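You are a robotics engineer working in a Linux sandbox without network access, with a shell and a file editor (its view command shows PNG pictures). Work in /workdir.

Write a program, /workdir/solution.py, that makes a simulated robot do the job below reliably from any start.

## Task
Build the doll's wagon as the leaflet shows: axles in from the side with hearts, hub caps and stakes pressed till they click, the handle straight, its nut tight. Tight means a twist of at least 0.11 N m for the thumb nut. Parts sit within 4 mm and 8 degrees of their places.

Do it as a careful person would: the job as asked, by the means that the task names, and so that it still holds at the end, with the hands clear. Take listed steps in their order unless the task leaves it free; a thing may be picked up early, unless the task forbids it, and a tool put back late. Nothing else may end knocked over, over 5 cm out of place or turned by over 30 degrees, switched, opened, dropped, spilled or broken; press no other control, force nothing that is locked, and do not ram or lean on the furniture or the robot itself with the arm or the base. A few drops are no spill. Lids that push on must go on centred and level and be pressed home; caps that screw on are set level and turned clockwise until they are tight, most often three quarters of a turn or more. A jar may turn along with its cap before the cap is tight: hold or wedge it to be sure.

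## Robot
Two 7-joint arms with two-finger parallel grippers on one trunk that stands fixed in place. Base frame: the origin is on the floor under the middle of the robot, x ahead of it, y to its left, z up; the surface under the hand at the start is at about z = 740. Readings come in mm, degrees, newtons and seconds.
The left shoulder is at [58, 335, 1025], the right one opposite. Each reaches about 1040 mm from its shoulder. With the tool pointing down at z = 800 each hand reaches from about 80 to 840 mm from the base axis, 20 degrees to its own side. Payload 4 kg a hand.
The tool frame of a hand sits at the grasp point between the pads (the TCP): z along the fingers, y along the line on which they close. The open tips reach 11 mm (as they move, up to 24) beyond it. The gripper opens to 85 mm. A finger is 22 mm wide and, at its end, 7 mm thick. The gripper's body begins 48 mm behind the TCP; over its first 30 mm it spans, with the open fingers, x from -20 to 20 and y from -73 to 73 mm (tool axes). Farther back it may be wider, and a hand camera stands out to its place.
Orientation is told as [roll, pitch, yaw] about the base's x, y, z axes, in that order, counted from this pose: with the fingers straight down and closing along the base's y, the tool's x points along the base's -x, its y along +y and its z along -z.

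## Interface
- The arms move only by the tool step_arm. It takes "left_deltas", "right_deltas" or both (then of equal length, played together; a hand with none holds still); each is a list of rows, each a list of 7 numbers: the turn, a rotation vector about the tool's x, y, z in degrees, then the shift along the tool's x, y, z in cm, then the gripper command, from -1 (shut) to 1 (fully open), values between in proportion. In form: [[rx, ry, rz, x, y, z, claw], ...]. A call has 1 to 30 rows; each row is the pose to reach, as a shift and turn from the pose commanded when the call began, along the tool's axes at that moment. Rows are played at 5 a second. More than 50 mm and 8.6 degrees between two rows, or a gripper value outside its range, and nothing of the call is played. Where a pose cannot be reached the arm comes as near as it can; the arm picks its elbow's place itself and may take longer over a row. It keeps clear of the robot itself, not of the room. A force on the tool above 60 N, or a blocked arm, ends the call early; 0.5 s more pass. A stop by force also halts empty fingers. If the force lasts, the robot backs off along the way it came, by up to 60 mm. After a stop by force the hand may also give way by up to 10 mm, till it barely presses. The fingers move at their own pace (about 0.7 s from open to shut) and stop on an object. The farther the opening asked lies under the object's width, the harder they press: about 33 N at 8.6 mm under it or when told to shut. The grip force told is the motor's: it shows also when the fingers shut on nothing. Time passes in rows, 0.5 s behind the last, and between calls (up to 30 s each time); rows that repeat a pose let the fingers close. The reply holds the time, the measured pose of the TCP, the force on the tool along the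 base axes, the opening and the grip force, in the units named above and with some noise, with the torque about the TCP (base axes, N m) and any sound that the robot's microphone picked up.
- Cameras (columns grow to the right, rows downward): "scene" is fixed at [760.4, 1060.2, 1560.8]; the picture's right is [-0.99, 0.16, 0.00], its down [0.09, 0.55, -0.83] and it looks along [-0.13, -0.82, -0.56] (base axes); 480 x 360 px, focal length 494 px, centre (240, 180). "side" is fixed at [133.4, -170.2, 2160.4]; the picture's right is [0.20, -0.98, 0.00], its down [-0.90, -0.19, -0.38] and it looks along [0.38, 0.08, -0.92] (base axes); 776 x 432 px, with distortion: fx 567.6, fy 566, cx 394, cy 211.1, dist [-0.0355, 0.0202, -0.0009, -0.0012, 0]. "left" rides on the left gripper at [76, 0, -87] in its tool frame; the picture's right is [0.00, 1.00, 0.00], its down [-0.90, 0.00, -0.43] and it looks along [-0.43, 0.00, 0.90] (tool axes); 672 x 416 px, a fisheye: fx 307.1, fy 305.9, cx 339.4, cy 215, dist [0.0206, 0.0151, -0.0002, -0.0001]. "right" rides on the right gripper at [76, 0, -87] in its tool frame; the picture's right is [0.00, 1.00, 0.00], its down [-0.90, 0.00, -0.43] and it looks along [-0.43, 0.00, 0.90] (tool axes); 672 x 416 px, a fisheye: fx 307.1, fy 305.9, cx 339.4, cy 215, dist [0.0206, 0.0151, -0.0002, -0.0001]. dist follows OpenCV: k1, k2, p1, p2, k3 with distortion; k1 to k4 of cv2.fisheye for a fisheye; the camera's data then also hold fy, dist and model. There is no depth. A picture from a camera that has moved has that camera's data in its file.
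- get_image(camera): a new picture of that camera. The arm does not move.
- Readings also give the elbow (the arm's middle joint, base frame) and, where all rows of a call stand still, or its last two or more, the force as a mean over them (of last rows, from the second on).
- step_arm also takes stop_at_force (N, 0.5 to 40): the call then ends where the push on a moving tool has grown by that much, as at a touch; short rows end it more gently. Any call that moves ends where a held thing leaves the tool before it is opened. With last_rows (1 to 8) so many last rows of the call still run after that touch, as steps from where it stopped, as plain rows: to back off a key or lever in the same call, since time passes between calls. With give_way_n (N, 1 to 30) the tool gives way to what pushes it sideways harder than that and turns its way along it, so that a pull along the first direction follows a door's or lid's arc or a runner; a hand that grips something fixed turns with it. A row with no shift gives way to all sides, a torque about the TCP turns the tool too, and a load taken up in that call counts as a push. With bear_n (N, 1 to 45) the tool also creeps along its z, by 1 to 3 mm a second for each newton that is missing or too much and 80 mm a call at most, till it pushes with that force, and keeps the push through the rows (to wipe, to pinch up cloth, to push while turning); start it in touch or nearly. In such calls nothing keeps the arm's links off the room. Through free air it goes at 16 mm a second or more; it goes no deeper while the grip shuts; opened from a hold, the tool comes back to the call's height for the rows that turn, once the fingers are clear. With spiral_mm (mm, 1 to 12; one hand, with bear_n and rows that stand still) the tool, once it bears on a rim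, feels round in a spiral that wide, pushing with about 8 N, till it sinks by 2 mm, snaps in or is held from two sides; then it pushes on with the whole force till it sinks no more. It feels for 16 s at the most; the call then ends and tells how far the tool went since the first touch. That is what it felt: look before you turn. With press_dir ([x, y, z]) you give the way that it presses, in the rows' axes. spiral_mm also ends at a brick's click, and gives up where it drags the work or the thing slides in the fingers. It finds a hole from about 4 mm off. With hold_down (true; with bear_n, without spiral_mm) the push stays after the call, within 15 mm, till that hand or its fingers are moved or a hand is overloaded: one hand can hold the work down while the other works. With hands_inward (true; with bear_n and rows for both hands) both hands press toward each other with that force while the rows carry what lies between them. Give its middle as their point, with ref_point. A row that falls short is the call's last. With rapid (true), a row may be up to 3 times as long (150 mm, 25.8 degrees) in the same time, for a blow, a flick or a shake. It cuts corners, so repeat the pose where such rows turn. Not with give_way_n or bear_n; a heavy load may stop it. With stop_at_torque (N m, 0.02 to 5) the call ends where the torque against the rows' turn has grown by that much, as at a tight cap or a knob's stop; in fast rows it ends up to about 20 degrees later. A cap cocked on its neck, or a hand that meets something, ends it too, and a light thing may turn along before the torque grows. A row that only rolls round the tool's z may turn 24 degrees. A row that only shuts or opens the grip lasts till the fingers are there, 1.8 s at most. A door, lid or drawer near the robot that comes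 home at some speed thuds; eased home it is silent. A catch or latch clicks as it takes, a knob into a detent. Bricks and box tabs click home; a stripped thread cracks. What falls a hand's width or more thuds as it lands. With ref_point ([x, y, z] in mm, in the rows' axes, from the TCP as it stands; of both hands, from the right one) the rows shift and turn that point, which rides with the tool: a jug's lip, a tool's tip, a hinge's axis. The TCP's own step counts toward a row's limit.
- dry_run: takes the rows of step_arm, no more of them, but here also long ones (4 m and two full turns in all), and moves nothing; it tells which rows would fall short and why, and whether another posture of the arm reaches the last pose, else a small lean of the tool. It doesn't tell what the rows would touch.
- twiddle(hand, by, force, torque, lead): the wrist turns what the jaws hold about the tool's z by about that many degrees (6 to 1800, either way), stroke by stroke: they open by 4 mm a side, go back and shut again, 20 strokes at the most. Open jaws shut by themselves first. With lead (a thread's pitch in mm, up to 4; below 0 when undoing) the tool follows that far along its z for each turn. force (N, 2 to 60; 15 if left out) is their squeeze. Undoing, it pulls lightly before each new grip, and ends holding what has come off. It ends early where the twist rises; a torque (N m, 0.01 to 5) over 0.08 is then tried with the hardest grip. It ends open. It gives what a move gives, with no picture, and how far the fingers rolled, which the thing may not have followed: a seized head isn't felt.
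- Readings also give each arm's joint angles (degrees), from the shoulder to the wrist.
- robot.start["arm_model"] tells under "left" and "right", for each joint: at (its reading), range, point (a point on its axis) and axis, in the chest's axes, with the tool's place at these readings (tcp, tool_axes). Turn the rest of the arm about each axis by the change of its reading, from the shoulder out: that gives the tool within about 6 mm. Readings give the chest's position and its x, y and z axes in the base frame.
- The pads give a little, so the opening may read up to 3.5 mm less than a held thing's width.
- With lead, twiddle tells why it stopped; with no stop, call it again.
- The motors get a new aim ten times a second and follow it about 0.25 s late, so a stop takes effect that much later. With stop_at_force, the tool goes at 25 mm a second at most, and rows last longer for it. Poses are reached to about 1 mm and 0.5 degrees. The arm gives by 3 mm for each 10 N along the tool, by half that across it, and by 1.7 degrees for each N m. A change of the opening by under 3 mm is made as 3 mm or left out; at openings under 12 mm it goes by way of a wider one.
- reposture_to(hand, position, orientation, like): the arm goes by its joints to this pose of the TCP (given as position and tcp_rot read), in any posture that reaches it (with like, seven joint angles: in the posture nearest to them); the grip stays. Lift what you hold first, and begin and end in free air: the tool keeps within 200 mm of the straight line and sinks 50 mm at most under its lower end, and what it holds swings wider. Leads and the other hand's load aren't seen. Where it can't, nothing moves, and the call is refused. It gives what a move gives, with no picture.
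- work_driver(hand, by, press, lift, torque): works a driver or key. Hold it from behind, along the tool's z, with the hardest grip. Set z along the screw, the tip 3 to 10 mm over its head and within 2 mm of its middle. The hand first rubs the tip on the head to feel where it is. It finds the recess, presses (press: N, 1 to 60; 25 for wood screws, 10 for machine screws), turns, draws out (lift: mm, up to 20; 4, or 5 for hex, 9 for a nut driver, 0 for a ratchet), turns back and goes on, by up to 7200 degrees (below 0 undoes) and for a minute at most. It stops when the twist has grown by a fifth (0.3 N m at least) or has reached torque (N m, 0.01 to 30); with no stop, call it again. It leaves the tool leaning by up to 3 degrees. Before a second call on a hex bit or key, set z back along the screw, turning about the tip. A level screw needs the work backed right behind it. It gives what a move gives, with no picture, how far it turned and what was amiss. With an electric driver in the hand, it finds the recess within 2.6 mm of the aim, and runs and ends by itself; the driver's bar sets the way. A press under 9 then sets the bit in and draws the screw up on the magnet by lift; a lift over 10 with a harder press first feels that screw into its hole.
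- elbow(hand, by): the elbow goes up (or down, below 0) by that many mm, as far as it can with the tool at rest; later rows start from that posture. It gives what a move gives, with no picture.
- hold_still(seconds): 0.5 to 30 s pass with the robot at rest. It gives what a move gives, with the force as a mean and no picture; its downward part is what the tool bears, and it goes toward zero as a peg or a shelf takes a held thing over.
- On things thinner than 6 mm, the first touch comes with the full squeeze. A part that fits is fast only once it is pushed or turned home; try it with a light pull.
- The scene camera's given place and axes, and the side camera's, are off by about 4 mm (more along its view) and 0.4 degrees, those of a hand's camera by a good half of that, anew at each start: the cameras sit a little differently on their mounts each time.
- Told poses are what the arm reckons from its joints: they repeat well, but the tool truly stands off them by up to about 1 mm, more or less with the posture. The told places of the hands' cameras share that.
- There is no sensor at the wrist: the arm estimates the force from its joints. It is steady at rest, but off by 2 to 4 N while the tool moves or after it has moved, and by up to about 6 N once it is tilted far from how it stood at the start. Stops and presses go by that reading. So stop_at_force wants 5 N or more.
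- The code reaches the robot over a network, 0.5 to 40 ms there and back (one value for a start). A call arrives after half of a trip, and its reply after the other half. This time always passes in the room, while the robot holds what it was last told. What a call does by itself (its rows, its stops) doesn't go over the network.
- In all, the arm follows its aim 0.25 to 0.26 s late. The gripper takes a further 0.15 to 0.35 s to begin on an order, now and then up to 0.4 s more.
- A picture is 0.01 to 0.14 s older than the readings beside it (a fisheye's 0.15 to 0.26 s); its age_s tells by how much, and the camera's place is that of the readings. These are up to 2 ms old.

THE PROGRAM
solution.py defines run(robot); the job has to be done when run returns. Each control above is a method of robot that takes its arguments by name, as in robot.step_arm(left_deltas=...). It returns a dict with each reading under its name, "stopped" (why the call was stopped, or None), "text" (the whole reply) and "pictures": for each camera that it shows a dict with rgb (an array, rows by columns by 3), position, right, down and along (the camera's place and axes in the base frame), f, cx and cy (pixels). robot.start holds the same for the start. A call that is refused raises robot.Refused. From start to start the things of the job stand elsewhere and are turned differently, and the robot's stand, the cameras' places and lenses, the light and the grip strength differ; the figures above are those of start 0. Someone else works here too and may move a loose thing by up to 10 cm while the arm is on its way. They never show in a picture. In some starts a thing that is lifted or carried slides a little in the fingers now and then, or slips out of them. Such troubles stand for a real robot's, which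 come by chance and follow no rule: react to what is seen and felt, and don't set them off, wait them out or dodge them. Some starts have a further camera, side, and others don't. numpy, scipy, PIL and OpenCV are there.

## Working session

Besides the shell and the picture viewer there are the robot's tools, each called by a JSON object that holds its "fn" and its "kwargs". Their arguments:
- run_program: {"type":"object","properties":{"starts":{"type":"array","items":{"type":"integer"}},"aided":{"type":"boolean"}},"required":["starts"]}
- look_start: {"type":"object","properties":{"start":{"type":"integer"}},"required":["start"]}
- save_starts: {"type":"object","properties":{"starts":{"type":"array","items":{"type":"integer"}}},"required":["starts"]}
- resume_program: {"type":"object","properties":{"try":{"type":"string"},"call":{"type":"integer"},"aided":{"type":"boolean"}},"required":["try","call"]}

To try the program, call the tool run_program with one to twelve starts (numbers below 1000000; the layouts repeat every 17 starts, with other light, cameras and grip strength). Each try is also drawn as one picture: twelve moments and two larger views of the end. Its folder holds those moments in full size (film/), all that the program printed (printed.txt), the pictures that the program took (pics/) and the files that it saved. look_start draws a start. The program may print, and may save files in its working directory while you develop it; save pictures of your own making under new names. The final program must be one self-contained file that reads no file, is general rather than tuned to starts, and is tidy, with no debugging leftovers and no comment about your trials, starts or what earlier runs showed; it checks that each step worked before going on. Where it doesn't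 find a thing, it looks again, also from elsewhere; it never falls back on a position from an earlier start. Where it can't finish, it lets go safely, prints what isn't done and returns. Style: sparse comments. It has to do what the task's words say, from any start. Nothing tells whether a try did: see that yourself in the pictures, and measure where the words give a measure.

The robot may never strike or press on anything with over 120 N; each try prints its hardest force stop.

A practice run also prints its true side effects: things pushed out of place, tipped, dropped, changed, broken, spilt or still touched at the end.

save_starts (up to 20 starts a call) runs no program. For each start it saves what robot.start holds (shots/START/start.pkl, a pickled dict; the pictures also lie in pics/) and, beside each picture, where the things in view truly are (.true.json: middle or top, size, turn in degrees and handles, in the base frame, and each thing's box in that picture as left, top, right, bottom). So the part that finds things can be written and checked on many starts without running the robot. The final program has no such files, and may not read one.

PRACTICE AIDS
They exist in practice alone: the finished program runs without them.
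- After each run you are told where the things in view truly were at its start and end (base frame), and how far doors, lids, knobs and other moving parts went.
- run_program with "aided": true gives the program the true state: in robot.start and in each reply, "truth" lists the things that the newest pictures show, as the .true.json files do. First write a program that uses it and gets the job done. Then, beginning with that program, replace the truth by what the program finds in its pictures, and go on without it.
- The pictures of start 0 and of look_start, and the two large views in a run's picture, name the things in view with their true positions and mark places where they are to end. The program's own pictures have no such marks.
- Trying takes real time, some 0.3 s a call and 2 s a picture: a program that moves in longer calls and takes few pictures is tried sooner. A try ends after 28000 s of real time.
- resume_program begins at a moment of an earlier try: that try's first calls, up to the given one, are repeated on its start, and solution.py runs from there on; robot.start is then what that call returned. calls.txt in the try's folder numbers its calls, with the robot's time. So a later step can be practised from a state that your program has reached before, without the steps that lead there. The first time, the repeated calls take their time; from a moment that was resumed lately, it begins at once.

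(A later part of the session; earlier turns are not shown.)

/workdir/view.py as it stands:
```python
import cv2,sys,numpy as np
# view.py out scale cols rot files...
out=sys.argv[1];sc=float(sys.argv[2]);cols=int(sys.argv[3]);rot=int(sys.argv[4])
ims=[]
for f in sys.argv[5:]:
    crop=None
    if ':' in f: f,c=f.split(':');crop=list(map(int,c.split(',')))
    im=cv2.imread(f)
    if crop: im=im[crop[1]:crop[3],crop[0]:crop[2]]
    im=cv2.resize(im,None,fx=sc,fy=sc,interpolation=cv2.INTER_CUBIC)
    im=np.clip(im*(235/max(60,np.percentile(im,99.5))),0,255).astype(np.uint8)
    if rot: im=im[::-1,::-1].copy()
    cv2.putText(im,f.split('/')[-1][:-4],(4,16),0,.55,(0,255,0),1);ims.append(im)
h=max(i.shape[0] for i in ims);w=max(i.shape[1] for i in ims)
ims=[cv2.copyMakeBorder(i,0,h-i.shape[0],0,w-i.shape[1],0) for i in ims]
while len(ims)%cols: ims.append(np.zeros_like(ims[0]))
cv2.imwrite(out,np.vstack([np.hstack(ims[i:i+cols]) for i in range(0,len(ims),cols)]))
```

{"fn": "run_program", "kwargs": {"starts": [0,3,8,13,5,11], "aided": true}}

```text
start 0: the program ran to its end; ended at 772 s after 370 calls; force stops 0; side effects: none; picture: runs/041_start0/film.png
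truly, at the start (base frame, mm): doll wagon body middle [614.0, -65.0, 768.0], turned 93.0 degrees; wagon axle middle [657.0, 260.0, 761.0], turned -174.0 degrees; wagon wheel middle [468.0, 244.0, 774.0], turned -74.0 degrees; wagon wheel middle [491.0, 168.0, 774.0], turned -74.0 degrees; wagon axle middle [701.0, 264.0, 761.0], turned -174.0 degrees; wagon wheel middle [522.0, 260.0, 774.0], turned -74.0 degrees; wagon wheel middle [544.0, 183.0, 774.0], turned -74.0 degrees; long side rail middle [481.0, -10.0, 745.0], turned 82.0 degrees; short end rail middle [764.0, -351.0, 745.0], turned 170.0 degrees; long side rail middle [535.0, -422.0, 745.0], turned 41.0 degrees; short end rail middle [796.0, -465.0, 745.0], turned 66.0 degrees; wagon handle middle [627.0, -285.0, 744.0], turned -21.0 degrees; hub cap middle [792.0, 281.0, 746.0], turned -40.0 degrees; hub cap middle [789.0, 204.0, 746.0], turned 96.0 degrees; corner stake middle [659.0, 120.0, 748.0], turned -23.0 degrees; corner stake middle [495.0, -133.0, 748.0], turned -82.0 degrees
truly, at the end (base frame, mm): doll wagon body middle [454.0, -150.0, 768.0], turned -180.0 degrees; wagon axle middle [552.0, -150.0, 784.0], turned 2.0 degrees; wagon wheel middle [552.0, -212.0, 782.0], turned -180.0 degrees; wagon wheel middle [509.0, 173.0, 775.0], turned -61.0 degrees; wagon axle middle [427.0, -150.0, 783.0], turned 0.0 degrees; wagon wheel middle [427.0, -212.0, 782.0], turned 180.0 degrees; wagon wheel middle [481.0, 647.0, 747.0], turned -99.0 degrees; long side rail middle [310.0, 31.0, 745.0], turned 60.0 degrees; short end rail middle [764.0, -351.0, 745.0], turned 170.0 degrees; long side rail middle [535.0, -422.0, 745.0], turned 41.0 degrees; short end rail middle [796.0, -465.0, 745.0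], turned 66.0 degrees; wagon handle middle [627.0, -285.0, 744.0], turned -21.0 degrees; hub cap middle [792.0, 281.0, 746.0], turned -40.0 degrees; hub cap middle [789.0, 204.0, 746.0], turned 96.0 degrees; corner stake middle [659.0, 120.0, 748.0], turned -23.0 degrees; corner stake middle [450.0, -348.0, 748.0], turned -122.0 degrees
front axle: the wheel is not on the axle
second front wheel: the wheel is not where it was
second front wheel: something slipped from the left hand
halt troubles 772

start 3: the program ran to its end; ended at 544 s after 258 calls; force stops 0; side effects: none; picture: runs/041_start3/film.png
truly, at the start (base frame, mm): doll wagon body middle [605.0, 49.0, 768.0], turned 90.0 degrees; wagon axle middle [700.0, 371.0, 761.0], turned -175.0 degrees; wagon wheel middle [501.0, 398.0, 774.0], turned -103.0 degrees; wagon wheel middle [484.0, 320.0, 774.0], turned -103.0 degrees; wagon axle middle [744.0, 375.0, 761.0], turned -175.0 degrees; wagon wheel middle [556.0, 386.0, 774.0], turned -103.0 degrees; wagon wheel middle [538.0, 308.0, 774.0], turned -103.0 degrees; long side rail middle [540.0, -224.0, 745.0], turned 8.0 degrees; short end rail middle [651.0, -372.0, 745.0], turned -147.0 degrees; long side rail middle [554.0, -300.0, 745.0], turned 178.0 degrees; short end rail middle [706.0, -192.0, 745.0], turned 61.0 degrees; wagon handle middle [416.0, 49.0, 744.0], turned 28.0 degrees; hub cap middle [689.0, 163.0, 746.0], turned -18.0 degrees; hub cap middle [506.0, 198.0, 746.0], turned -82.0 degrees; corner stake middle [691.0, 228.0, 748.0], turned -6.0 degrees; corner stake middle [438.0, 179.0, 748.0], turned 131.0 degrees
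truly, at the end (base frame, mm): doll wagon body middle [531.0, -157.0, 768.0], turned 11.0 degrees; wagon axle middle [418.0, -91.0, 782.0], turned -161.0 degrees; wagon wheel middle [420.0, -105.0, 782.0], turned 11.0 degrees; wagon wheel middle [484.0, 320.0, 774.0], turned -103.0 degrees; wagon axle middle [555.0, -149.0, 784.0], turned -166.0 degrees; wagon wheel middle [544.0, -91.0, 782.0], turned 11.0 degrees; wagon wheel middle [538.0, 308.0, 774.0], turned -103.0 degrees; long side rail middle [540.0, -226.0, 745.0], turned 10.0 degrees; short end rail middle [651.0, -372.0, 745.0], turned -147.0 degrees; long side rail middle [554.0, -300.0, 745.0], turned 178.0 degrees; short end rail middle [706.0, -192.0, 745.0], turned 61.0 degrees; wagon handle middle [416.0, 49.0, 744.0], turned 28.0 degrees; hub cap middle [689.0, 163.0, 746.0], turned -18.0 degrees; hub cap middle [506.0, 198.0, 746.0], turned -82.0 degrees; corner stake middle [691.0, 228.0, 748.0], turned -6.0 degrees; corner stake middle [438.0, 179.0, 748.0], turned 131.0 degrees
front axle: the body is not where it was
rear axle: the axle does not slide home
second front wheel: the body is not where it was
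halt troubles 544

start 8: the program ran to its end; ended at 629 s after 300 calls; force stops 0; side effects: none; picture: runs/041_start8/film.png
truly, at the start (base frame, mm): doll wagon body middle [619.0, -58.0, 768.0], turned 90.0 degrees; wagon axle middle [674.0, 248.0, 761.0], turned -180.0 degrees; wagon wheel middle [515.0, 249.0, 774.0], turned -69.0 degrees; wagon wheel middle [544.0, 174.0, 774.0], turned -69.0 degrees; wagon axle middle [718.0, 248.0, 761.0], turned -180.0 degrees; wagon wheel middle [567.0, 269.0, 774.0], turned -69.0 degrees; wagon wheel middle [596.0, 194.0, 774.0], turned -69.0 degrees; long side rail middle [568.0, -344.0, 745.0], turned -4.0 degrees; short end rail middle [808.0, -457.0, 745.0], turned 53.0 degrees; long side rail middle [560.0, -390.0, 745.0], turned 1.0 degrees; short end rail middle [567.0, -463.0, 745.0], turned -24.0 degrees; wagon handle middle [397.0, -133.0, 744.0], turned 21.0 degrees; hub cap middle [755.0, 349.0, 746.0], turned 111.0 degrees; hub cap middle [724.0, 100.0, 746.0], turned -13.0 degrees; corner stake middle [483.0, 94.0, 748.0], turned 139.0 degrees; corner stake middle [698.0, -221.0, 748.0], turned 151.0 degrees
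truly, at the end (base frame, mm): doll wagon body middle [460.0, -121.0, 768.0], turned 176.0 degrees; wagon axle middle [430.0, -226.0, 780.0], turned 12.0 degrees; wagon wheel middle [521.0, 244.0, 774.0], turned -64.0 degrees; wagon wheel middle [430.0, -210.0, 780.0], turned -1.0 degrees; wagon axle middle [557.0, -128.0, 784.0], turned -1.0 degrees; wagon wheel middle [570.0, 269.0, 774.0], turned -64.0 degrees; wagon wheel middle [553.0, -190.0, 782.0], turned -4.0 degrees; long side rail middle [568.0, -344.0, 745.0], turned -4.0 degrees; short end rail middle [808.0, -457.0, 745.0], turned 53.0 degrees; long side rail middle [560.0, -390.0, 745.0], turned 1.0 degrees; short end rail middle [567.0, -463.0, 745.0], turned -24.0 degrees; wagon handle middle [291.0, -29.0, 744.0], turned -150.0 degrees; hub cap middle [755.0, 349.0, 746.0], turned 111.0 degrees; hub cap middle [724.0, 100.0, 746.0], turned -13.0 degrees; corner stake middle [483.0, 94.0, 748.0], turned 139.0 degrees; corner stake middle [698.0, -221.0, 748.0], turned 151.0 degrees
front axle: the axle does not slide home
second front wheel: the axle does not slide home
second front wheel: the wheel is not where it was
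halt troubles 629

start 13: the program ran to its end; ended at 946 s after 456 calls; force stops 0; side effects: wg cap is still touched; picture: runs/041_start13/film.png
truly, at the start (base frame, mm): doll wagon body middle [605.0, -65.0, 768.0], turned 94.0 degrees; wagon axle middle [690.0, 294.0, 761.0], turned 172.0 degrees; wagon wheel middle [420.0, 200.0, 774.0], turned -57.0 degrees; wagon wheel middle [464.0, 133.0, 774.0], turned -57.0 degrees; wagon axle middle [734.0, 288.0, 761.0], turned 172.0 degrees; wagon wheel middle [467.0, 230.0, 774.0], turned -57.0 degrees; wagon wheel middle [511.0, 163.0, 774.0], turned -57.0 degrees; long side rail middle [446.0, -196.0, 745.0], turned 96.0 degrees; short end rail middle [712.0, -293.0, 745.0], turned -115.0 degrees; long side rail middle [458.0, -421.0, 745.0], turned 135.0 degrees; short end rail middle [852.0, -316.0, 745.0], turned -169.0 degrees; wagon handle middle [555.0, -269.0, 744.0], turned -16.0 degrees; hub cap middle [698.0, -85.0, 746.0], turned 112.0 degrees; hub cap middle [742.0, 53.0, 746.0], turned -69.0 degrees; corner stake middle [668.0, -313.0, 748.0], turned 145.0 degrees; corner stake middle [488.0, -54.0, 748.0], turned -93.0 degrees
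truly, at the end (base frame, mm): doll wagon body middle [454.0, -151.0, 768.0], turned 180.0 degrees; wagon axle middle [429.0, -150.0, 783.0], turned 0.0 degrees; wagon wheel middle [552.0, -87.0, 782.0], turned 0.0 degrees; wagon wheel middle [553.0, -213.0, 782.0], turned -180.0 degrees; wagon axle middle [552.0, -150.0, 783.0], turned 0.0 degrees; wagon wheel middle [428.0, -88.0, 782.0], turned 0.0 degrees; wagon wheel middle [429.0, -213.0, 782.0], turned -180.0 degrees; long side rail middle [570.0, -427.0, 745.0], turned -60.0 degrees; short end rail middle [712.0, -293.0, 745.0], turned -115.0 degrees; long side rail middle [458.0, -421.0, 745.0], turned 135.0 degrees; short end rail middle [852.0, -316.0, 745.0], turned -169.0 degrees; wagon handle middle [555.0, -269.0, 744.0], turned -16.0 degrees; hub cap middle [429.0, -39.0, 808.0], turned 180.0 degrees; hub cap middle [370.0, 72.0, 746.0], turned -111.0 degrees; corner stake middle [668.0, -313.0, 748.0], turned 145.0 degrees; corner stake middle [329.0, -45.0, 748.0], turned 153.0 degrees
front hub cap: the wagon is not where it was
front hub cap: the wagon is not where it was
front hub cap: the wagon is not where it was
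halt troubles 946

start 5: the program ran to its end; ended at 722 s after 349 calls; force stops 0; side effects: wg wheel is still touched; wg axle is still touched; picture: runs/041_start5/film.png
truly, at the start (base frame, mm): doll wagon body middle [605.0, -51.0, 768.0], turned 90.0 degrees; wagon axle middle [749.0, 267.0, 761.0], turned -178.0 degrees; wagon wheel middle [487.0, 293.0, 774.0], turned -84.0 degrees; wagon wheel middle [495.0, 214.0, 774.0], turned -84.0 degrees; wagon axle middle [793.0, 268.0, 761.0], turned -178.0 degrees; wagon wheel middle [543.0, 299.0, 774.0], turned -84.0 degrees; wagon wheel middle [550.0, 219.0, 774.0], turned -84.0 degrees; long side rail middle [602.0, -350.0, 745.0], turned -3.0 degrees; short end rail middle [467.0, -173.0, 745.0], turned -138.0 degrees; long side rail middle [608.0, -462.0, 745.0], turned -148.0 degrees; short end rail middle [809.0, -360.0, 745.0], turned 2.0 degrees; wagon handle middle [657.0, -232.0, 744.0], turned -4.0 degrees; hub cap middle [342.0, 69.0, 746.0], turned 155.0 degrees; hub cap middle [612.0, 120.0, 746.0], turned -139.0 degrees; corner stake middle [491.0, 85.0, 748.0], turned -146.0 degrees; corner stake middle [506.0, -283.0, 748.0], turned 35.0 degrees
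truly, at the end (base frame, mm): doll wagon body middle [440.0, -141.0, 774.0], turned -168.0 degrees; wagon axle middle [415.0, -148.0, 789.0], turned 34.0 degrees; wagon wheel middle [533.0, -21.0, 806.0], turned 5.0 degrees; wagon wheel middle [548.0, -183.0, 781.0], turned -166.0 degrees; wagon axle middle [548.0, -188.0, 781.0], turned 35.0 degrees; wagon wheel middle [402.0, -87.0, 794.0], turned 11.0 degrees; wagon wheel middle [428.0, -209.0, 781.0], turned -163.0 degrees; long side rail middle [602.0, -350.0, 745.0], turned -3.0 degrees; short end rail middle [410.0, -369.0, 745.0], turned 150.0 degrees; long side rail middle [608.0, -462.0, 745.0], turned -148.0 degrees; short end rail middle [809.0, -360.0, 745.0], turned 2.0 degrees; wagon handle middle [657.0, -232.0, 744.0], turned -4.0 degrees; hub cap middle [342.0, 69.0, 746.0], turned 155.0 degrees; hub cap middle [612.0, 120.0, 746.0], turned -139.0 degrees; corner stake middle [491.0, 85.0, 748.0], turned -146.0 degrees; corner stake middle [506.0, -283.0, 748.0], turned 35.0 degrees
rear axle: the axle does not slide home
second rear wheel: the axle does not slide home
second rear wheel: the wagon is not where it was
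halt troubles 722

start 11: the program ran to its end; ended at 682 s after 332 calls; force stops 0; side effects: none; picture: runs/041_start11/film.png
truly, at the start (base frame, mm): doll wagon body middle [582.0, -157.0, 768.0], turned 90.0 degrees; wagon axle middle [692.0, 185.0, 761.0], turned 168.0 degrees; wagon wheel middle [546.0, 224.0, 774.0], turned -99.0 degrees; wagon wheel middle [534.0, 145.0, 774.0], turned -99.0 degrees; wagon axle middle [735.0, 176.0, 761.0], turned 168.0 degrees; wagon wheel middle [601.0, 216.0, 774.0], turned -99.0 degrees; wagon wheel middle [589.0, 137.0, 774.0], turned -99.0 degrees; long side rail middle [870.0, -474.0, 745.0], turned -101.0 degrees; short end rail middle [691.0, -238.0, 745.0], turned -82.0 degrees; long side rail middle [548.0, -533.0, 745.0], turned -10.0 degrees; short end rail middle [729.0, -388.0, 745.0], turned -97.0 degrees; wagon handle middle [483.0, -398.0, 744.0], turned -11.0 degrees; hub cap middle [557.0, 38.0, 746.0], turned 33.0 degrees; hub cap middle [676.0, -127.0, 746.0], turned 39.0 degrees; corner stake middle [642.0, -404.0, 748.0], turned 158.0 degrees; corner stake middle [800.0, -403.0, 748.0], turned -55.0 degrees
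truly, at the end (base frame, mm): doll wagon body middle [526.0, -170.0, 768.0], turned 0.0 degrees; wagon axle middle [318.0, 24.0, 746.0], turned 138.0 degrees; wagon wheel middle [512.0, 214.0, 774.0], turned -81.0 degrees; wagon wheel middle [552.0, -108.0, 782.0], turned -180.0 degrees; wagon axle middle [552.0, -170.0, 783.0], turned -180.0 degrees; wagon wheel middle [561.0, 221.0, 775.0], turned -82.0 degrees; wagon wheel middle [580.0, 142.0, 774.0], turned -82.0 degrees; long side rail middle [870.0, -474.0, 745.0], turned -101.0 degrees; short end rail middle [691.0, -238.0, 745.0], turned -82.0 degrees; long side rail middle [548.0, -533.0, 745.0], turned -10.0 degrees; short end rail middle [729.0, -388.0, 745.0], turned -97.0 degrees; wagon handle middle [483.0, -398.0, 744.0], turned -11.0 degrees; hub cap middle [557.0, 38.0, 746.0], turned 33.0 degrees; hub cap middle [676.0, -127.0, 746.0], turned 39.0 degrees; corner stake middle [642.0, -404.0, 748.0], turned 158.0 degrees; corner stake middle [800.0, -403.0, 748.0], turned -55.0 degrees
front axle: the wheel is not where it was
rear axle: the wheel is not on the axle
rear axle: the wheel is nowhere to be seen
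halt troubles 682
```

```bash
cd /workdir && ./lg 041_start0 'STEP|fit#|TROUBLE|> |FORCE|left the' 190 | tail -n +12
```

```text
[63 146s] fit#10 reach stake on - q=0.88 ok moved [ 0.7 0.1 -0. ] [-0. 0. -0.5] true-[0 0 1] tilt98
[68 155s] > set_down right stake [ 495.4 -133.5 807.6]
[76 167s] fit#11 set_down stake on - q=0.93 ok moved [ 0.4 0.4 -0. ] [-0. 0. 0.4] true-[0 1 1] tilt98
[76 167s] > take right long rail [481.4 -10.2 745. ] slant 165 at [ 0.9 -0. 28. ] open 36 pen 0.2
[80 178s] fit#12 reach long rail on - q=1.00 ok moved [ 0.1 0.1 -0. ] [ 0. -0. 0.1] true-[0 0 0] yaw0.1 tilt0
[85 187s] > set_down right long rail [481.8 -9.8 805.8]
[93 199s] fit#13 set_down long rail on - q=1.00 ok moved [-0.5 0.4 -0. ] [ 0. -0. -0.3] true-[0 0 0] yaw0.3 tilt0
[93 199s] > take right body [613.8 -65. 767.9] slant 0 at [-62. 0. -50.2] open 42 pen 0.0
[97 205s] fit#14 reach body on - q=0.84 ok moved [-0.2 0. 0. ] [-0. 0. -0.] true-[0 0 0] yaw-0.2 tilt180
[102 214s] > set_down right body [612.6 -65.2 828. ]
[112 232s] fit#15 set_down body on - q=0.89 ok moved [ 0. -0.2 0. ] [ 0. 0. -0.2] true-[ 0 -1 0] yaw0.2 tilt180
[117 242s] fit#16 see_body body on - q=0.83 ok moved [-0.4 -1. 0. ] [-0. 0. 0.4] true-[0 0 0] yaw-0.2 tilt180
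[117 242s] > take left axle [700.8 264.1 761. ] slant 75 at [ 16.5 0. -90.1] open 20 pen 0.2
[124 262s] fit#17 reach axle on - q=0.86 ok moved [ 0.4 0.8 -0. ] [ 0. 0. -0.1] true-[ 0 -1 0] tilt90
[135 284s] fit#18 <genexpr> wheel on - q=0.91 ok moved [-0.1 0.2 -0. ] [ 0.4 -0.9 -0.1] true-[0 0 0] tilt90
[135 284s] fit#19 in_hand axle on left q=0.91 ok moved [-0.2 0.1 2.1] [-0. 0.6 0.1] true-[ 0 -1 1] tilt98
[135 284s] fit#20 in_hand axle on left q=0.93 ok moved [ 0.8 -0. 1.7] [-0. -1.8 -0. ] true-[-1 -1 3] tilt98
[153 320s] TROUBLE the wheel is not on the axle ['<module>:74', 'run:1963', 'full:2018', 'build:1856', 'fit_axle:1558']
[153 320s] > tidy_up
[156 343s] > locate wheel [552.1 40.9 823. ]
[163 355s] fit#21 recognise wheel ok moved [ 4.4 147.4 -49. ] at [556.4 188.4 774. ] true-[0 3 0] tilt90
[169 365s] fit#22 recognise wheel ok propped moved [-43.8 -15. -0.5] at [512.6 173.4 773.5] true-[-1 0 2] tilt115
[169 365s] > locate axle [551.1 40. 745.7]
[175 376s] fit#23 recognise axle ok propped moved [-0.4 1.4 0.5] at [550.7 41.4 746.2] true-[-1 0 0] tilt92
[175 376s] STEP front axle
[180 389s] fit#24 see_body body on - q=0.85 ok moved [0.2 0.4 0. ] [-0. 0. -0.1] true-[0 0 0] yaw-0.1 tilt180
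[180 389s] > take left axle [550.7 41.4 746.2] slant 73 at [ 21.3 -0. -91.4] open 20 pen 0.1
[185 403s] fit#25 reach axle on - q=0.90 ok moved [-0.2 0.4 0. ] [-0. -0. -0.2] true-[-1 -1 0] tilt92
[194 419s] fit#26 <genexpr> wheel on - q=0.84 ok moved [ 3.7 5.2 -0. ] [-0.8 0.8 7.1] true-[0 0 0] tilt90
[194 419s] fit#27 in_hand axle on left q=0.85 ok moved [-0.6 0. 0.8] [-0.1 0.8 0.2] true-[0 0 1] tilt98
[209 449s] fit#28 in_hand axle on left q=0.87 ok moved [-0.1 0. 1.1] [-0. 0.2 0. ] true-[ 0 -1 1] tilt91
[213 454s] fit#29 reach body on - q=0.74 ok moved [0. 0.2 0. ] [-0. -0. -0.1] true-[0 0 0] yaw-0.0 tilt180
[217 461s] > insert left axle [550.6 40.6 822.7]
[222 475s] > push_home left 
[236 507s] fit#30 see_body body on - q=0.88 ok moved [-0.3 -0.3 0. ] [-0. 0. 0.4] true-[-1 0 0] yaw-0.4 tilt180
[236 507s] fit#31 sits axle on body q=0.93 ok moved [ 0.1 -0.4 0.4] [ 1. -0.1 0. ] true-[ 0 0 -1] tilt90
[236 507s] fit#32 sits wheel on body q=0.71 ok moved [1.4 1. 1.5] [-1.8 -0.1 1. ] true-[-1 1 1] tilt90
[236 507s] STEP rear axle
[239 509s] fit#33 see_body body on - q=0.87 ok moved [-0.4 -0.3 0. ] [-0. 0. 0.1] true-[0 0 0] yaw-0.5 tilt180
[239 509s] > take left axle [657. 259.6 761. ] slant 65 at [ 16.8 -0. -91.6] open 20 pen 0.1
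[244 520s] fit#34 reach axle on - q=0.99 ok moved [ 0.4 1.1 -0. ] [0. 0. 0.1] true-[ 1 -1 0] tilt90
[254 539s] fit#35 <genexpr> wheel on - q=0.93 ok moved [ 5.1 -0. -0. ] [-0.9 1.3 5.9] true-[ 0 -1 0] tilt90
[254 539s] fit#36 in_hand axle on left q=0.61 ok moved [-0.9 0. 1.8] [-0. 1.6 0.1] true-[ 0 -1 2] tilt98
[254 539s] fit#37 in_hand axle on left q=0.59 ok moved [-1.2 0. -0.5] [ 0. 1.9 -0. ] true-[-2 -1 2] tilt98
[269 570s] fit#38 in_hand axle on left q=0.94 ok moved [-0.2 -0. 0.1] [ 0. 0.3 -0. ] true-[ 0 -2 1] tilt90
[273 574s] fit#39 reach body on - q=0.81 ok moved [0.5 0. 0. ] [-0. 0. -0.3] true-[-1 0 0] yaw-0.2 tilt180
[277 581s] > insert left axle [426.4 40.3 823.6]
[282 595s] > push_home left 
[298 630s] fit#40 see_body body on - q=0.96 ok moved [ 0. -0.4 0. ] [-0. 0. 0.4] true-[0 1 0] yaw-0.6 tilt180
[298 630s] fit#41 sits axle on body q=0.20 FAIL moved [ 0.4 -0. 0.2] [ 0.4 -0. -1. ] true-[ 0 1 -1] tilt90
[304 639s] fit#42 sits axle on body q=0.84 ok moved [ 0.1 -0.2 0.8] [ 1.7 0. -0.1] true-[0 1 0] tilt90
[304 639s] fit#43 sits wheel on body q=0.79 ok moved [-0.1 0.6 1.3] [-2.5 0.9 -0.7] true-[0 1 1] tilt90
[304 639s] STEP second front wheel
[304 639s] > take left nut [ 492.2 -196.9 747.1] slant 180 at [ 0. 0. 26.1] open 38 pen 0.0
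[311 664s] fit#44 reach nut on - q=0.79 ok moved [-0.1 -0. 0. ] [ 0. 0. -3.4] 
[316 673s] > set_down left nut [ 492.3 -196.7 806.8]
[327 694s] fit#45 set_down nut on - q=0.74 ok moved [0.3 0. 0. ] [-0. -0. -2.8] 
[327 694s] > take left body [ 525.8 -111.5 767.9] slant 0 at [-62. 0. -50.2] open 42 pen 0.0
[332 701s] fit#46 reach body on - q=0.71 ok moved [0.3 0.7 0. ] [ 0. 0. -0.2] true-[0 0 0] yaw-0.4 tilt180
[337 710s] > set_down left body [ 525.8 -109.8 826.9]
[347 729s] fit#47 set_down body on - q=0.80 ok moved [ 0.1 0.2 -0. ] [ 0. -0. -0.] true-[0 0 0] yaw0.0 tilt180
[347 729s] > take left wheel [544.2 183.5 774. ] slant 90 at [-10.9 0. -6. ] open 78 pen 0.0
[351 737s] fit#48 reach wheel on - q=0.13 FAIL moved [ 0.3 -0.5 0. ] [-0. -0. -7.1] true-[ 7 11 0] tilt90
[351 737s] TROUBLE the wheel is not where it was ['slip_on:1597', 'fetch:1268', 'g:1984', 'take:1157', 'reach:1140']
[351 737s] > tidy_up
[351 737s] > locate wheel [544.2 183.5 774. ]
[360 752s] fit#49 recognise wheel ok moved [ 7.4 11.3 -0. ] at [551.6 194.8 774. ] true-[-1 0 0] tilt90
[360 752s] STEP second front wheel
[360 752s] > take left wheel [551.6 194.8 774. ] slant 90 at [-14.9 0. -6. ] open 78 pen 0.2
[364 760s] fit#50 reach wheel on - q=0.90 ok moved [-0.3 -0.1 -0. ] [ 0. -0. -1.2] true-[0 0 0] tilt90
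[370 772s] step_ l 16 [337. 498.2 999. ] w 3.6 F [0.5 1.9 0.6] {'heard': 'thud', 'stopped in row 16 (left hand)': 'the held thing left the tool; the commanded pose is now the measured one'} 
[370 772s] TROUBLE something slipped from the left hand ['look_at:848', 'travel:799', 'park:828', 'travel:805', 'play:714']
```

```bash
cd /workdir && ./lg 041_start0 '^\[(13[5-9]|14[0-9]|15[0-3]|36[4-9]|370) ' 150; ls runs/041_start0/fits | head -50 | tr '\n' ' '; python3 view.py v/a.png 0.5 2 0 runs/041_start0/fits/020_0.jpg runs/041_start0/fits/036_0.jpg runs/041_start0/fits/041_0.jpg runs/041_start0/fits/050_0.jpg
```

```text
[135 284s] fit#18 <genexpr> wheel on - q=0.91 ok moved [-0.1 0.2 -0. ] [ 0.4 -0.9 -0.1] true-[0 0 0] tilt90
[135 284s] fit#19 in_hand axle on left q=0.91 ok moved [-0.2 0.1 2.1] [-0. 0.6 0.1] true-[ 0 -1 1] tilt98
[135 284s] fit#20 in_hand axle on left q=0.93 ok moved [ 0.8 -0. 1.7] [-0. -1.8 -0. ] true-[-1 -1 3] tilt98
[136 286s] step_ l 6 [393.1 133.7 807.1] w 5.6 F [0.8 0.8 0.6] 
[137 290s] step_ l 17 [424.9 142.9 804.7] w 5.6 F [-0.1 -0.3 0.6] {'stop_at_force': 5} 
[138 292s] step_ l 10 [419.4 140.9 808.9] w 5.6 F [0.3 0.4 0. ] 
[139 294s] step_ l 8 [419.5 141.3 879.7] w 5.6 F [ 0.6 0.3 -0.7] 
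[140 296s] step_ r 3 [ 369.7 -360.2 1000.1] w 55.6 F [ 1.3 0.5 -0.7] 
[141 299s] step_ r 13 [ 471. -255.7 937.4] w 55.6 F [-1.6 -0.3 0.8] 
[142 302s] step_ r 12 [ 551.8 -174.4 857.1] w 55.6 F [ 0. -0.8 0.4] 
[143 303s] step_ l 6 [419.7 140.7 940.1] w 5.6 F [-0.2 0.5 1.2] 
[144 306s] step_ l 12 [474. 110.9 916.1] w 5.6 F [-1.2 1.3 0.3] 
[145 309s] step_ l 12 [529.4 80.7 894.2] w 5.6 F [-0.4 1.6 1. ] 
[146 312s] repos l 0 [529. 80.8 894.1] w 5.6 F [-0.9 1. -0.2] 
[147 314s] step_ l 8 [529.3 80.8 894.2] w 5.6 F [-2.1 3.8 -0.7] 
[148 317s] step_ l 9 [529.8 81.6 894.1] w 5.6 F [-1. 1.4 1.5] 
[149 318s] step_ l 6 [551.7 51.2 844.2] w 5.6 F [0.4 1.3 0.3] 
[153 320s] TROUBLE the wheel is not on the axle ['<module>:74', 'run:1963', 'full:2018', 'build:1856', 'fit_axle:1558']
[153 320s] > tidy_up
[364 760s] fit#50 reach wheel on - q=0.90 ok moved [-0.3 -0.1 -0. ] [ 0. -0. -1.2] true-[0 0 0] tilt90
[365 761s] step_ l 3 [546.1 191.7 853.8] w 78.4 F [-0.6 -0.3 0.5] 
[366 763s] step_ l 5 [546.3 191.8 824.3] w 78.4 F [0.9 1.2 0.1] 
[367 765s] step_ l 7 [545.7 192. 788.8] w 78.4 F [-0.1 1.2 0.5] {'stop_at_force': 12} 
[368 766s] step_ l 3 [546.1 191.8 789.1] w 55.6 F [0. 0.4 0.8] 
[369 769s] step_ l 8 [546.4 191.7 849.3] w 55.6 F [0.2 1.3 0.7] 
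[370 772s] step_ l 16 [337. 498.2 999. ] w 3.6 F [0.5 1.9 0.6] {'heard': 'thud', 'stopped in row 16 (left hand)': 'the held thing left the tool; the c
[370 772s] TROUBLE something slipped from the left hand ['look_at:848', 'travel:799', 'park:828', 'travel:805', 'play:714']
001_0.jpg 001_1.jpg 002_0.jpg 002_1.jpg 003_0.jpg 003_1.jpg 004_0.jpg 004_1.jpg 005_0.jpg 005_1.jpg 006_0.jpg 006_1.jpg 007_0.jpg 007_1.jpg 008_0.jpg 008_1.jpg 009_0.jpg 009_1.jpg 010_0.jpg 011_0.jpg 012_0.jpg 013_0.jpg 014_0.jpg 015_0.jpg 016_0.jpg 017_0.jpg 018_0.jpg 019_0.jpg 020_0.jpg 021_0.jpg 021_1.jpg 022_0.jpg 022_1.jpg 023_0.jpg 023_1.jpg 024_0.jpg 025_0.jpg 026_0.jpg 027_0.jpg 028_0.jpg 028_1.jpg 029_0.jpg 030_0.jpg 031_0.jpg 032_0.jpg 033_0.jpg 034_0.jpg 035_0.jpg 036_0.jpg 037_0.jpg 
```

View /workdir/v/a.png

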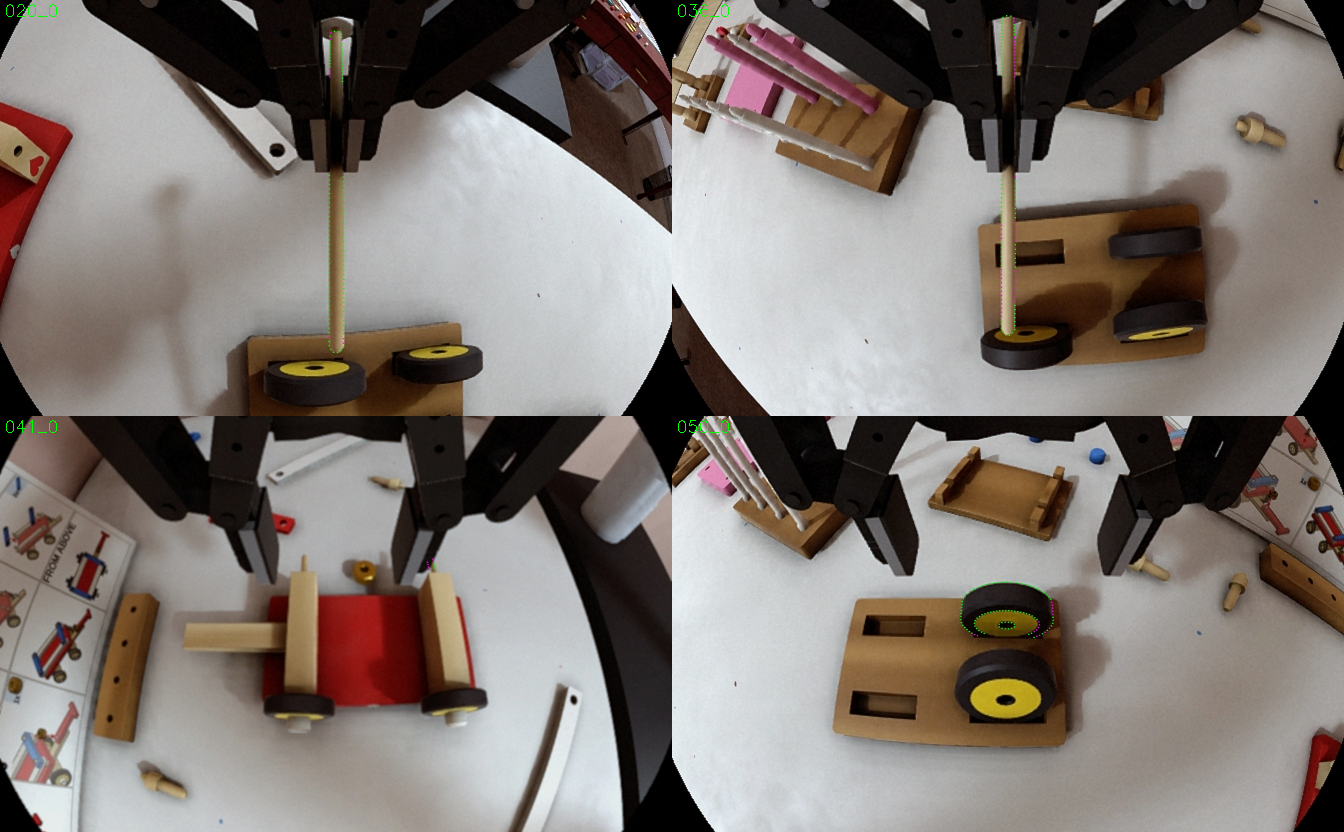

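```bash
cd /workdir && ./lg 041_start3 'STEP|fit#|TROUBLE|> |FORCE|left the' 170 | tail -n +10
```

```text
[58 118s] STEP front axle
[58 118s] > take left body [604.2 47.8 767.9] slant 0 at [-62. 0. -50.2] open 42 pen 0.0
[65 145s] fit#10 reach body on - q=0.06 FAIL moved [-1. 6.9 0. ] [ 0. -0. -0.] true-[-45 -41 0] yaw0.1 tilt180
[65 145s] TROUBLE the body is not where it was ['fit_axle:1538', 'stage:1411', 'g:1984', 'take:1157', 'reach:1140']
[65 145s] > tidy_up
[65 145s] > locate body [604.2 47.8 767.9]
[71 154s] fit#11 recognise body ok moved [-46.1 -41.4 -0. ] at [558. 6.4 767.9] true-[1 1 0] yaw0.2 tilt180
[77 166s] fit#12 recognise body ok moved [ 0.1 -0.2 0. ] at [558.2 6.2 767.9] true-[1 1 0] yaw0.1 tilt180
[77 166s] STEP front axle
[77 166s] > take right body [558.2 6.2 767.9] slant 0 at [-62. 0. -50.2] open 42 pen 0.0
[82 179s] fit#13 reach body on - q=0.72 ok moved [-0. -0. 0.] [-0. 0. -0.] true-[1 1 0] yaw0.2 tilt180
[87 188s] > set_down right body [557.2 5.8 828. ]
[95 202s] fit#14 set_down body on - q=0.83 ok moved [0.3 0.4 0. ] [-0. 0. 0.2] true-[0 0 0] yaw-0.2 tilt180
[100 213s] fit#15 see_body body on - q=0.79 ok moved [-0.7 -0.6 -0. ] [-0. 0. 0.5] true-[1 1 0] yaw-0.7 tilt180
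[100 213s] > take left axle [743.4 373.2 761. ] slant 75 at [ 16.5 0. -90.1] open 20 pen 0.2
[104 222s] fit#16 reach axle on - q=0.80 ok moved [ 0.1 0.8 -0. ] [-0. -0. 0.] true-[0 1 0] tilt90
[115 246s] fit#17 <genexpr> wheel on - q=0.83 ok moved [ 0.2 0.3 -0. ] [ 0. 0.2 -1.4] true-[0 1 0] tilt90
[115 246s] fit#18 in_hand axle on left q=0.92 ok moved [-0.3 0.2 -0.2] [-0. 0.3 0.2] true-[ 0 1 -1] tilt98
[134 291s] fit#19 in_hand axle on left q=0.80 ok moved [-0.4 0.2 1.7] [-0. 1.2 0. ] true-[ 1 -1 1] tilt90
[134 291s] fit#20 in_hand axle on left q=0.84 ok moved [-0.2 0. 0.7] [ 0. 0.5 -0. ] true-[ 1 -1 2] tilt90
[138 296s] fit#21 reach body on - q=0.74 ok moved [1.4 0.9 0. ] [-0. 0. -0.3] true-[0 0 0] yaw-0.5 tilt180
[142 303s] > insert left axle [522.6 9.4 821.4]
[144 307s] step_ l 28 [526.7 1.2 803.1] w 5.6 F [1.2 1.6 0.3] {'stop_at_force': 5}  stopped in row 8 (left hand): FORCE
[147 312s] step_ l 28 [527.7 0.4 801.2] w 5.6 F [0.9 1.6 1. ] {'stop_at_force': 5}  stopped in row 9 (left hand): FORCE
[153 327s] > push_home left 
[168 360s] fit#22 see_body body on - q=0.83 ok moved [-0.9 -4.1 -0. ] [-0. -0. 0.6] true-[1 0 0] yaw-0.0 tilt180
[168 360s] fit#23 recognise body ok moved [-0. -0. -0.] at [ 525.6 -147.1 767.9] true-[1 0 0] yaw-0.0 tilt180
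[168 360s] fit#24 sits axle on body q=0.73 ok moved [-0.2 -1.4 1.1] [2.9 0. 0.4] true-[0 3 0] tilt90
[168 360s] fit#25 sits wheel on body q=0.76 ok moved [0.3 0. 1.7] [-0.1 -0.2 0.7] true-[0 0 1] tilt90
[168 360s] STEP rear axle
[171 364s] fit#26 see_body body on - q=0.85 ok moved [ 0.2 -0.1 -0. ] [-0. -0. -0.] true-[1 0 0] yaw-0.0 tilt180
[171 364s] > take left axle [699.4 370.4 761. ] slant 75 at [ 16.5 0. -90.1] open 20 pen 0.2
[176 376s] fit#27 reach axle on - q=0.86 ok moved [-0.1 0.1 -0. ] [-0. -0. -0.1] true-[1 1 0] tilt90
[188 401s] fit#28 <genexpr> wheel on - q=0.85 ok moved [ 0.2 0.4 -0. ] [ 0. 0.2 -2.5] true-[0 0 0] tilt90
[188 401s] fit#29 in_hand axle on left q=0.87 ok moved [-0.2 0.3 -0.6] [-0.1 0.3 0.4] true-[ 0 0 -1] tilt98
[208 448s] fit#30 in_hand axle on left q=0.86 ok moved [0.4 0.1 2.5] [-0.1 -1.3 0.2] true-[1 1 1] tilt90
[208 448s] fit#31 in_hand axle on left q=0.86 ok moved [-0.1 0. 1.9] [-0. 0.7 0. ] true-[1 2 3] tilt90
[212 453s] fit#32 reach body on - q=0.71 ok moved [1.8 0.4 0. ] [-0. 0. -0.4] true-[-1 0 0] yaw0.4 tilt180
[216 460s] > insert left axle [401.4 -18.5 819.8]
[218 463s] step_ l 28 [404.3 -22.9 804.1] w 5.6 F [ 1.9 1.7 -0.1] {'stop_at_force': 5}  stopped in row 8 (left hand): FORCE
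[221 468s] step_ l 28 [405. -24.1 803.2] w 5.6 F [-0.3 1.6 0.6] {'stop_at_force': 5}  stopped in row 9 (left hand): FORCE
[224 474s] step_ l 28 [404. -25.7 803.3] w 5.6 F [1.7 0.7 1.2] {'stop_at_force': 5}  stopped in row 10 (left hand): FORCE
[227 479s] step_ l 28 [403.5 -26.4 805. ] w 5.6 F [1.5 1.6 0.1] {'stop_at_force': 5}  stopped in row 10 (left hand): FORCE
[230 485s] step_ l 28 [405.5 -27.4 806.1] w 5.6 F [ 2.8 -0.3 3. ] {'stop_at_force': 5}  stopped in row 11 (left hand): FORCE
[233 491s] step_ l 28 [407.6 -27.5 805.4] w 5.6 F [ 2.9 1.8 -0.2] {'stop_at_force': 5}  stopped in row 12 (left hand): FORCE
[236 497s] step_ l 28 [407.9 -28.7 803.5] w 5.6 F [2. 0.4 0.5] {'stop_at_force': 5}  stopped in row 13 (left hand): FORCE
[242 512s] > push_home left 
[246 520s] step_ l 23 [399.3 5.4 799.8] w 0.0 F [3.2 1.7 1.6] {'stop_at_force': 9}  stopped in row 9 (left hand): FORCE
[247 522s] step_ l 28 [400.1 -0. 800.4] w 0.0 F [ 2.5 2. -0.3] {'stop_at_force': 6}  stopped in row 7 (left hand): FORCE
[247 522s] TROUBLE the axle does not slide home ['full:2018', 'build:1856', 'fit_axle:1569', 'g:1984', 'push_home:1589']
[247 522s] > tidy_up
[250 528s] STEP second front wheel
[250 528s] > take left body [ 527.6 -146.8 767.9] slant 0 at [-62. 0. -50.2] open 42 pen 0.0
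[258 544s] fit#33 reach body on - q=0.87 ok moved [ 2.7 -11.1 0. ] [-0. 0. 0.7] true-[1 1 0] yaw-0.2 tilt180
[258 544s] TROUBLE the body is not where it was ['slip_on:1594', 'stage:1411', 'g:1984', 'take:1157', 'reach:1140']
```

```bash
cd /workdir && python3 view.py v/a.png 1 2 0 runs/041_start3/fits/031_0.jpg:350,0,1000,832 runs/041_start3/fits/031_1.jpg:200,0,1100,832
```

```text
(no output)
```

View /workdir/v/a.png

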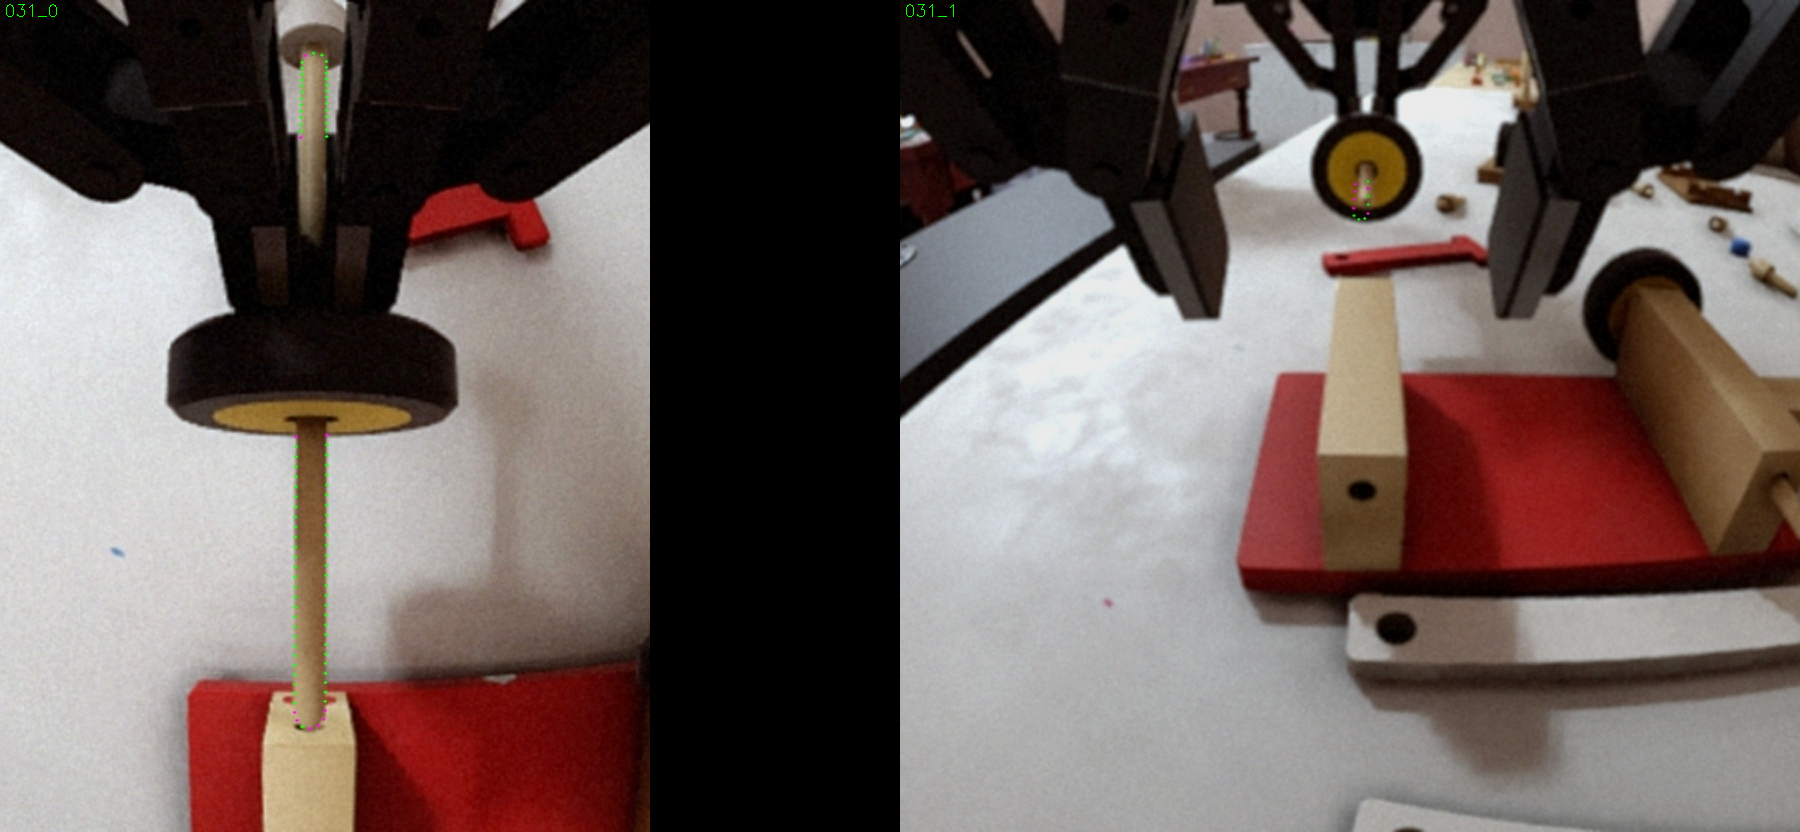

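```bash
cd /workdir && ./lg 041_start3 '^\[(23[6-9]|24[0-9]|250) ' 150; ./lg 041_start8 'STEP|fit#|TROUBLE|> |FORCE|left the' 150 | sed -n '/take left axle/,/TROUBLE/p' | head -24; ./lg 041_start5 'STEP|fit#|TROUBLE|> |FORCE|left the' 150 | sed -n '/STEP rear axle/,/TROUBLE/p' | head -24
```

```text
[236 497s] step_ l 28 [407.9 -28.7 803.5] w 5.6 F [2. 0.4 0.5] {'stop_at_force': 5}  stopped in row 13 (left hand): FORCE
[237 498s] step_ l 6 [404.4 -12.5 804.2] w 5.6 F [1.6 0.2 0.9] 
[238 500s] step_ l 4 [402.4 -16.9 800.5] w 5.6 F [1.8 0.6 3.5] 
[239 506s] step_ l 28 [409. -55.3 801. ] w 5.6 F [2.2 0.7 0.7] {'stop_at_force': 5} 
[240 509s] step_ l 13 [412.3 -71.8 801.3] w 5.6 F [2.2 1. 1.3] {'stop_at_force': 5} 
[241 510s] step_ l 3 [412.3 -71.8 801.3] w 20.1 F [2. 1.1 2.7] 
[242 512s] step_ l 6 [409.7 -55.4 863.8] w 20.1 F [ 1.1 -0.5 1.9] 
[242 512s] > push_home left 
[243 514s] step_ l 3 [409.3 -55.3 863.6] w 0.0 F [ 1.1 -0.2 2.3] 
[244 516s] step_ l 6 [395. 28.9 850.5] w 0.0 F [1.5 0. 1.1] 
[245 517s] step_ l 6 [394.5 28.8 800.1] w 0.0 F [1. 1.2 0.1] 
[246 520s] step_ l 23 [399.3 5.4 799.8] w 0.0 F [3.2 1.7 1.6] {'stop_at_force': 9}  stopped in row 9 (left hand): FORCE
[247 522s] step_ l 28 [400.1 -0. 800.4] w 0.0 F [ 2.5 2. -0.3] {'stop_at_force': 6}  stopped in row 7 (left hand): FORCE
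[247 522s] TROUBLE the axle does not slide home ['full:2018', 'build:1856', 'fit_axle:1569', 'g:1984', 'push_home:1589']
[247 522s] > tidy_up
[248 524s] step_ l 8 [394.9 29.1 850.2] w 0.0 F [0.7 1.4 1.2] 
[249 525s] step_ r 3 [ 441. -206.4 800.8] w 36.4 F [-1.2 -0.6 -0.5] 
[250 528s] step_ r 9 [ 446.3 -239.4 857.7] w 36.4 F [-1.3 0. 0.7] 
[250 528s] MARK 250 real 393 cpu 53
[250 528s] STEP second front wheel
[250 528s] > take left body [ 527.6 -146.8 767.9] slant 0 at [-62. 0. -50.2] open 42 pen 0.0
[102 215s] > take left axle [672.8 246.7 761. ] slant 65 at [ 16.8 0. -91.6] open 20 pen 0.1
[108 229s] fit#15 reach axle on - q=0.95 ok moved [ 0.8 -0.6 0. ] [-0. 0. 0.1] true-[0 2 0] tilt90
[122 255s] fit#16 <genexpr> wheel on - q=0.95 ok moved [ 0.4 1. -0. ] [ 0.3 -1.1 0.7] true-[0 0 0] tilt90
[122 255s] fit#17 in_hand axle on left q=0.90 ok moved [-0. 0.2 1.9] [-0. 2.1 0.1] true-[0 0 1] tilt96
[122 255s] fit#18 in_hand axle on left q=0.93 ok moved [-0.8 0. 1.8] [ 0. 1.5 -0. ] true-[ 0 -1 3] tilt96
[124 261s] step_ l 17 [477.8 142.7 807.2] w 5.8 F [ 0.9 0. -0.1] {'stop_at_force': 5}  stopped in row 17 (left hand): FORCE
[142 296s] fit#19 in_hand axle on left q=0.79 ok moved [-0.4 -0. 0.6] [-0. -0.5 0. ] true-[1 2 3] tilt95
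[146 301s] fit#20 reach body on - q=0.75 ok moved [0.1 0.5 0. ] [-0. -0. 0.] true-[0 0 0] yaw0.0 tilt180
[150 308s] > insert left axle [552.3 2.2 823.7]
[152 312s] step_ l 28 [552.8 -8.2 807. ] w 5.8 F [-0.2 0.4 -0.8] {'stop_at_force': 5}  stopped in row 11 (left hand): FORCE
[155 318s] step_ l 28 [553.6 -8.9 804.7] w 5.8 F [0.1 2. 0.2] {'stop_at_force': 5}  stopped in row 11 (left hand): FORCE
[158 324s] step_ l 28 [551.6 -9.5 805.3] w 5.8 F [0.2 1.3 1.2] {'stop_at_force': 5}  stopped in row 11 (left hand): FORCE
[161 330s] step_ l 28 [551.3 -13.3 808.1] w 5.8 F [-0.6 -0.1 -0.9] {'stop_at_force': 5}  stopped in row 14 (left hand): FORCE
[165 341s] step_ l 14 [552.7 -39.5 808.2] w 5.8 F [ 0.4 1.7 -1.8] {'stop_at_force': 5}  stopped in row 6 (left hand): FORCE
[167 344s] > push_home left 
[171 352s] step_ l 23 [552.8 37. 800. ] w 0.0 F [ 0.6 -0.4 -0.4] {'stop_at_force': 9}  stopped in row 6 (left hand): FORCE
[172 353s] step_ l 28 [553.3 32.5 800.4] w 0.0 F [ 1. -0.9 1.3] {'stop_at_force': 6}  stopped in row 7 (left hand): FORCE
[172 353s] TROUBLE the axle does not slide home ['full:2018', 'build:1856', 'fit_axle:1569', 'g:1984', 'push_home:1589']
[181 374s] > take left axle [717. 246.8 761. ] slant 75 at [ 16.5 -0. -90.1] open 20 pen 0.2
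[186 387s] fit#23 reach axle on - q=0.80 ok moved [ 0.4 -0.4 0. ] [ 0. 0. -0.1] true-[1 2 0] tilt90
[197 409s] fit#24 <genexpr> wheel on - q=0.88 ok moved [ 2.4 1.5 -0. ] [ 0.5 -1. 0.8] true-[0 0 0] tilt90
[197 409s] fit#25 in_hand axle on left q=0.64 ok moved [0.7 0.2 0.7] [-0. 1.4 0.1] true-[-1 1 1] tilt95
[214 446s] fit#26 in_hand axle on left q=0.91 ok moved [-0.1 0.1 0.2] [-0. 0.6 0.1] true-[1 2 0] tilt88
[218 451s] fit#27 reach body on - q=0.82 ok moved [ 0.1 -0.9 0. ] [-0. 0. -0.2] true-[0 0 0] yaw-0.3 tilt180
[183 388s] STEP rear axle
[186 391s] fit#25 see_body body on - q=0.89 ok moved [0.2 0.4 0. ] [-0. 0. 0.] true-[0 0 0] yaw0.1 tilt180
[186 391s] > take left axle [793.7 268.9 761. ] slant 65 at [ 21.3 0. -92. ] open 20 pen 0.9
[191 402s] fit#26 reach axle on - q=0.88 ok moved [-0.1 -1.1 0. ] [-0. 0. 0.2] true-[-1 0 0] tilt90
[199 416s] fit#27 <genexpr> wheel on - q=0.91 ok moved [-0.2 0.4 -0. ] [-0. 1.2 0.5] true-[0 0 0] tilt90
[199 416s] fit#28 in_hand axle on left q=0.64 ok moved [-0.1 0.4 -0.7] [-0.1 0.2 0.1] true-[-1 0 -1] tilt98
[216 452s] fit#29 in_hand axle on left q=0.78 ok moved [-0.5 0.2 0.6] [ 0. -0.6 -0. ] true-[0 0 0] tilt91
[220 457s] fit#30 reach body on - q=0.78 ok moved [ 0.6 -0.6 0. ] [-0. -0. -0.3] true-[-1 1 0] yaw0.4 tilt180
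[224 464s] > insert left axle [408.6 -21.8 823.5]
[229 479s] > push_home left 
[234 489s] step_ l 23 [410.6 -3.4 800. ] w 0.0 F [ 0.8 -0.7 1.8] {'stop_at_force': 9}  stopped in row 9 (left hand): FORCE
[235 491s] step_ l 28 [409.9 -10.5 800. ] w 0.0 F [ 1.6 -1. 0.8] {'stop_at_force': 6}  stopped in row 7 (left hand): FORCE
[235 491s] TROUBLE the axle does not slide home ['full:2018', 'build:1856', 'fit_axle:1569', 'g:1984', 'push_home:1589']
```

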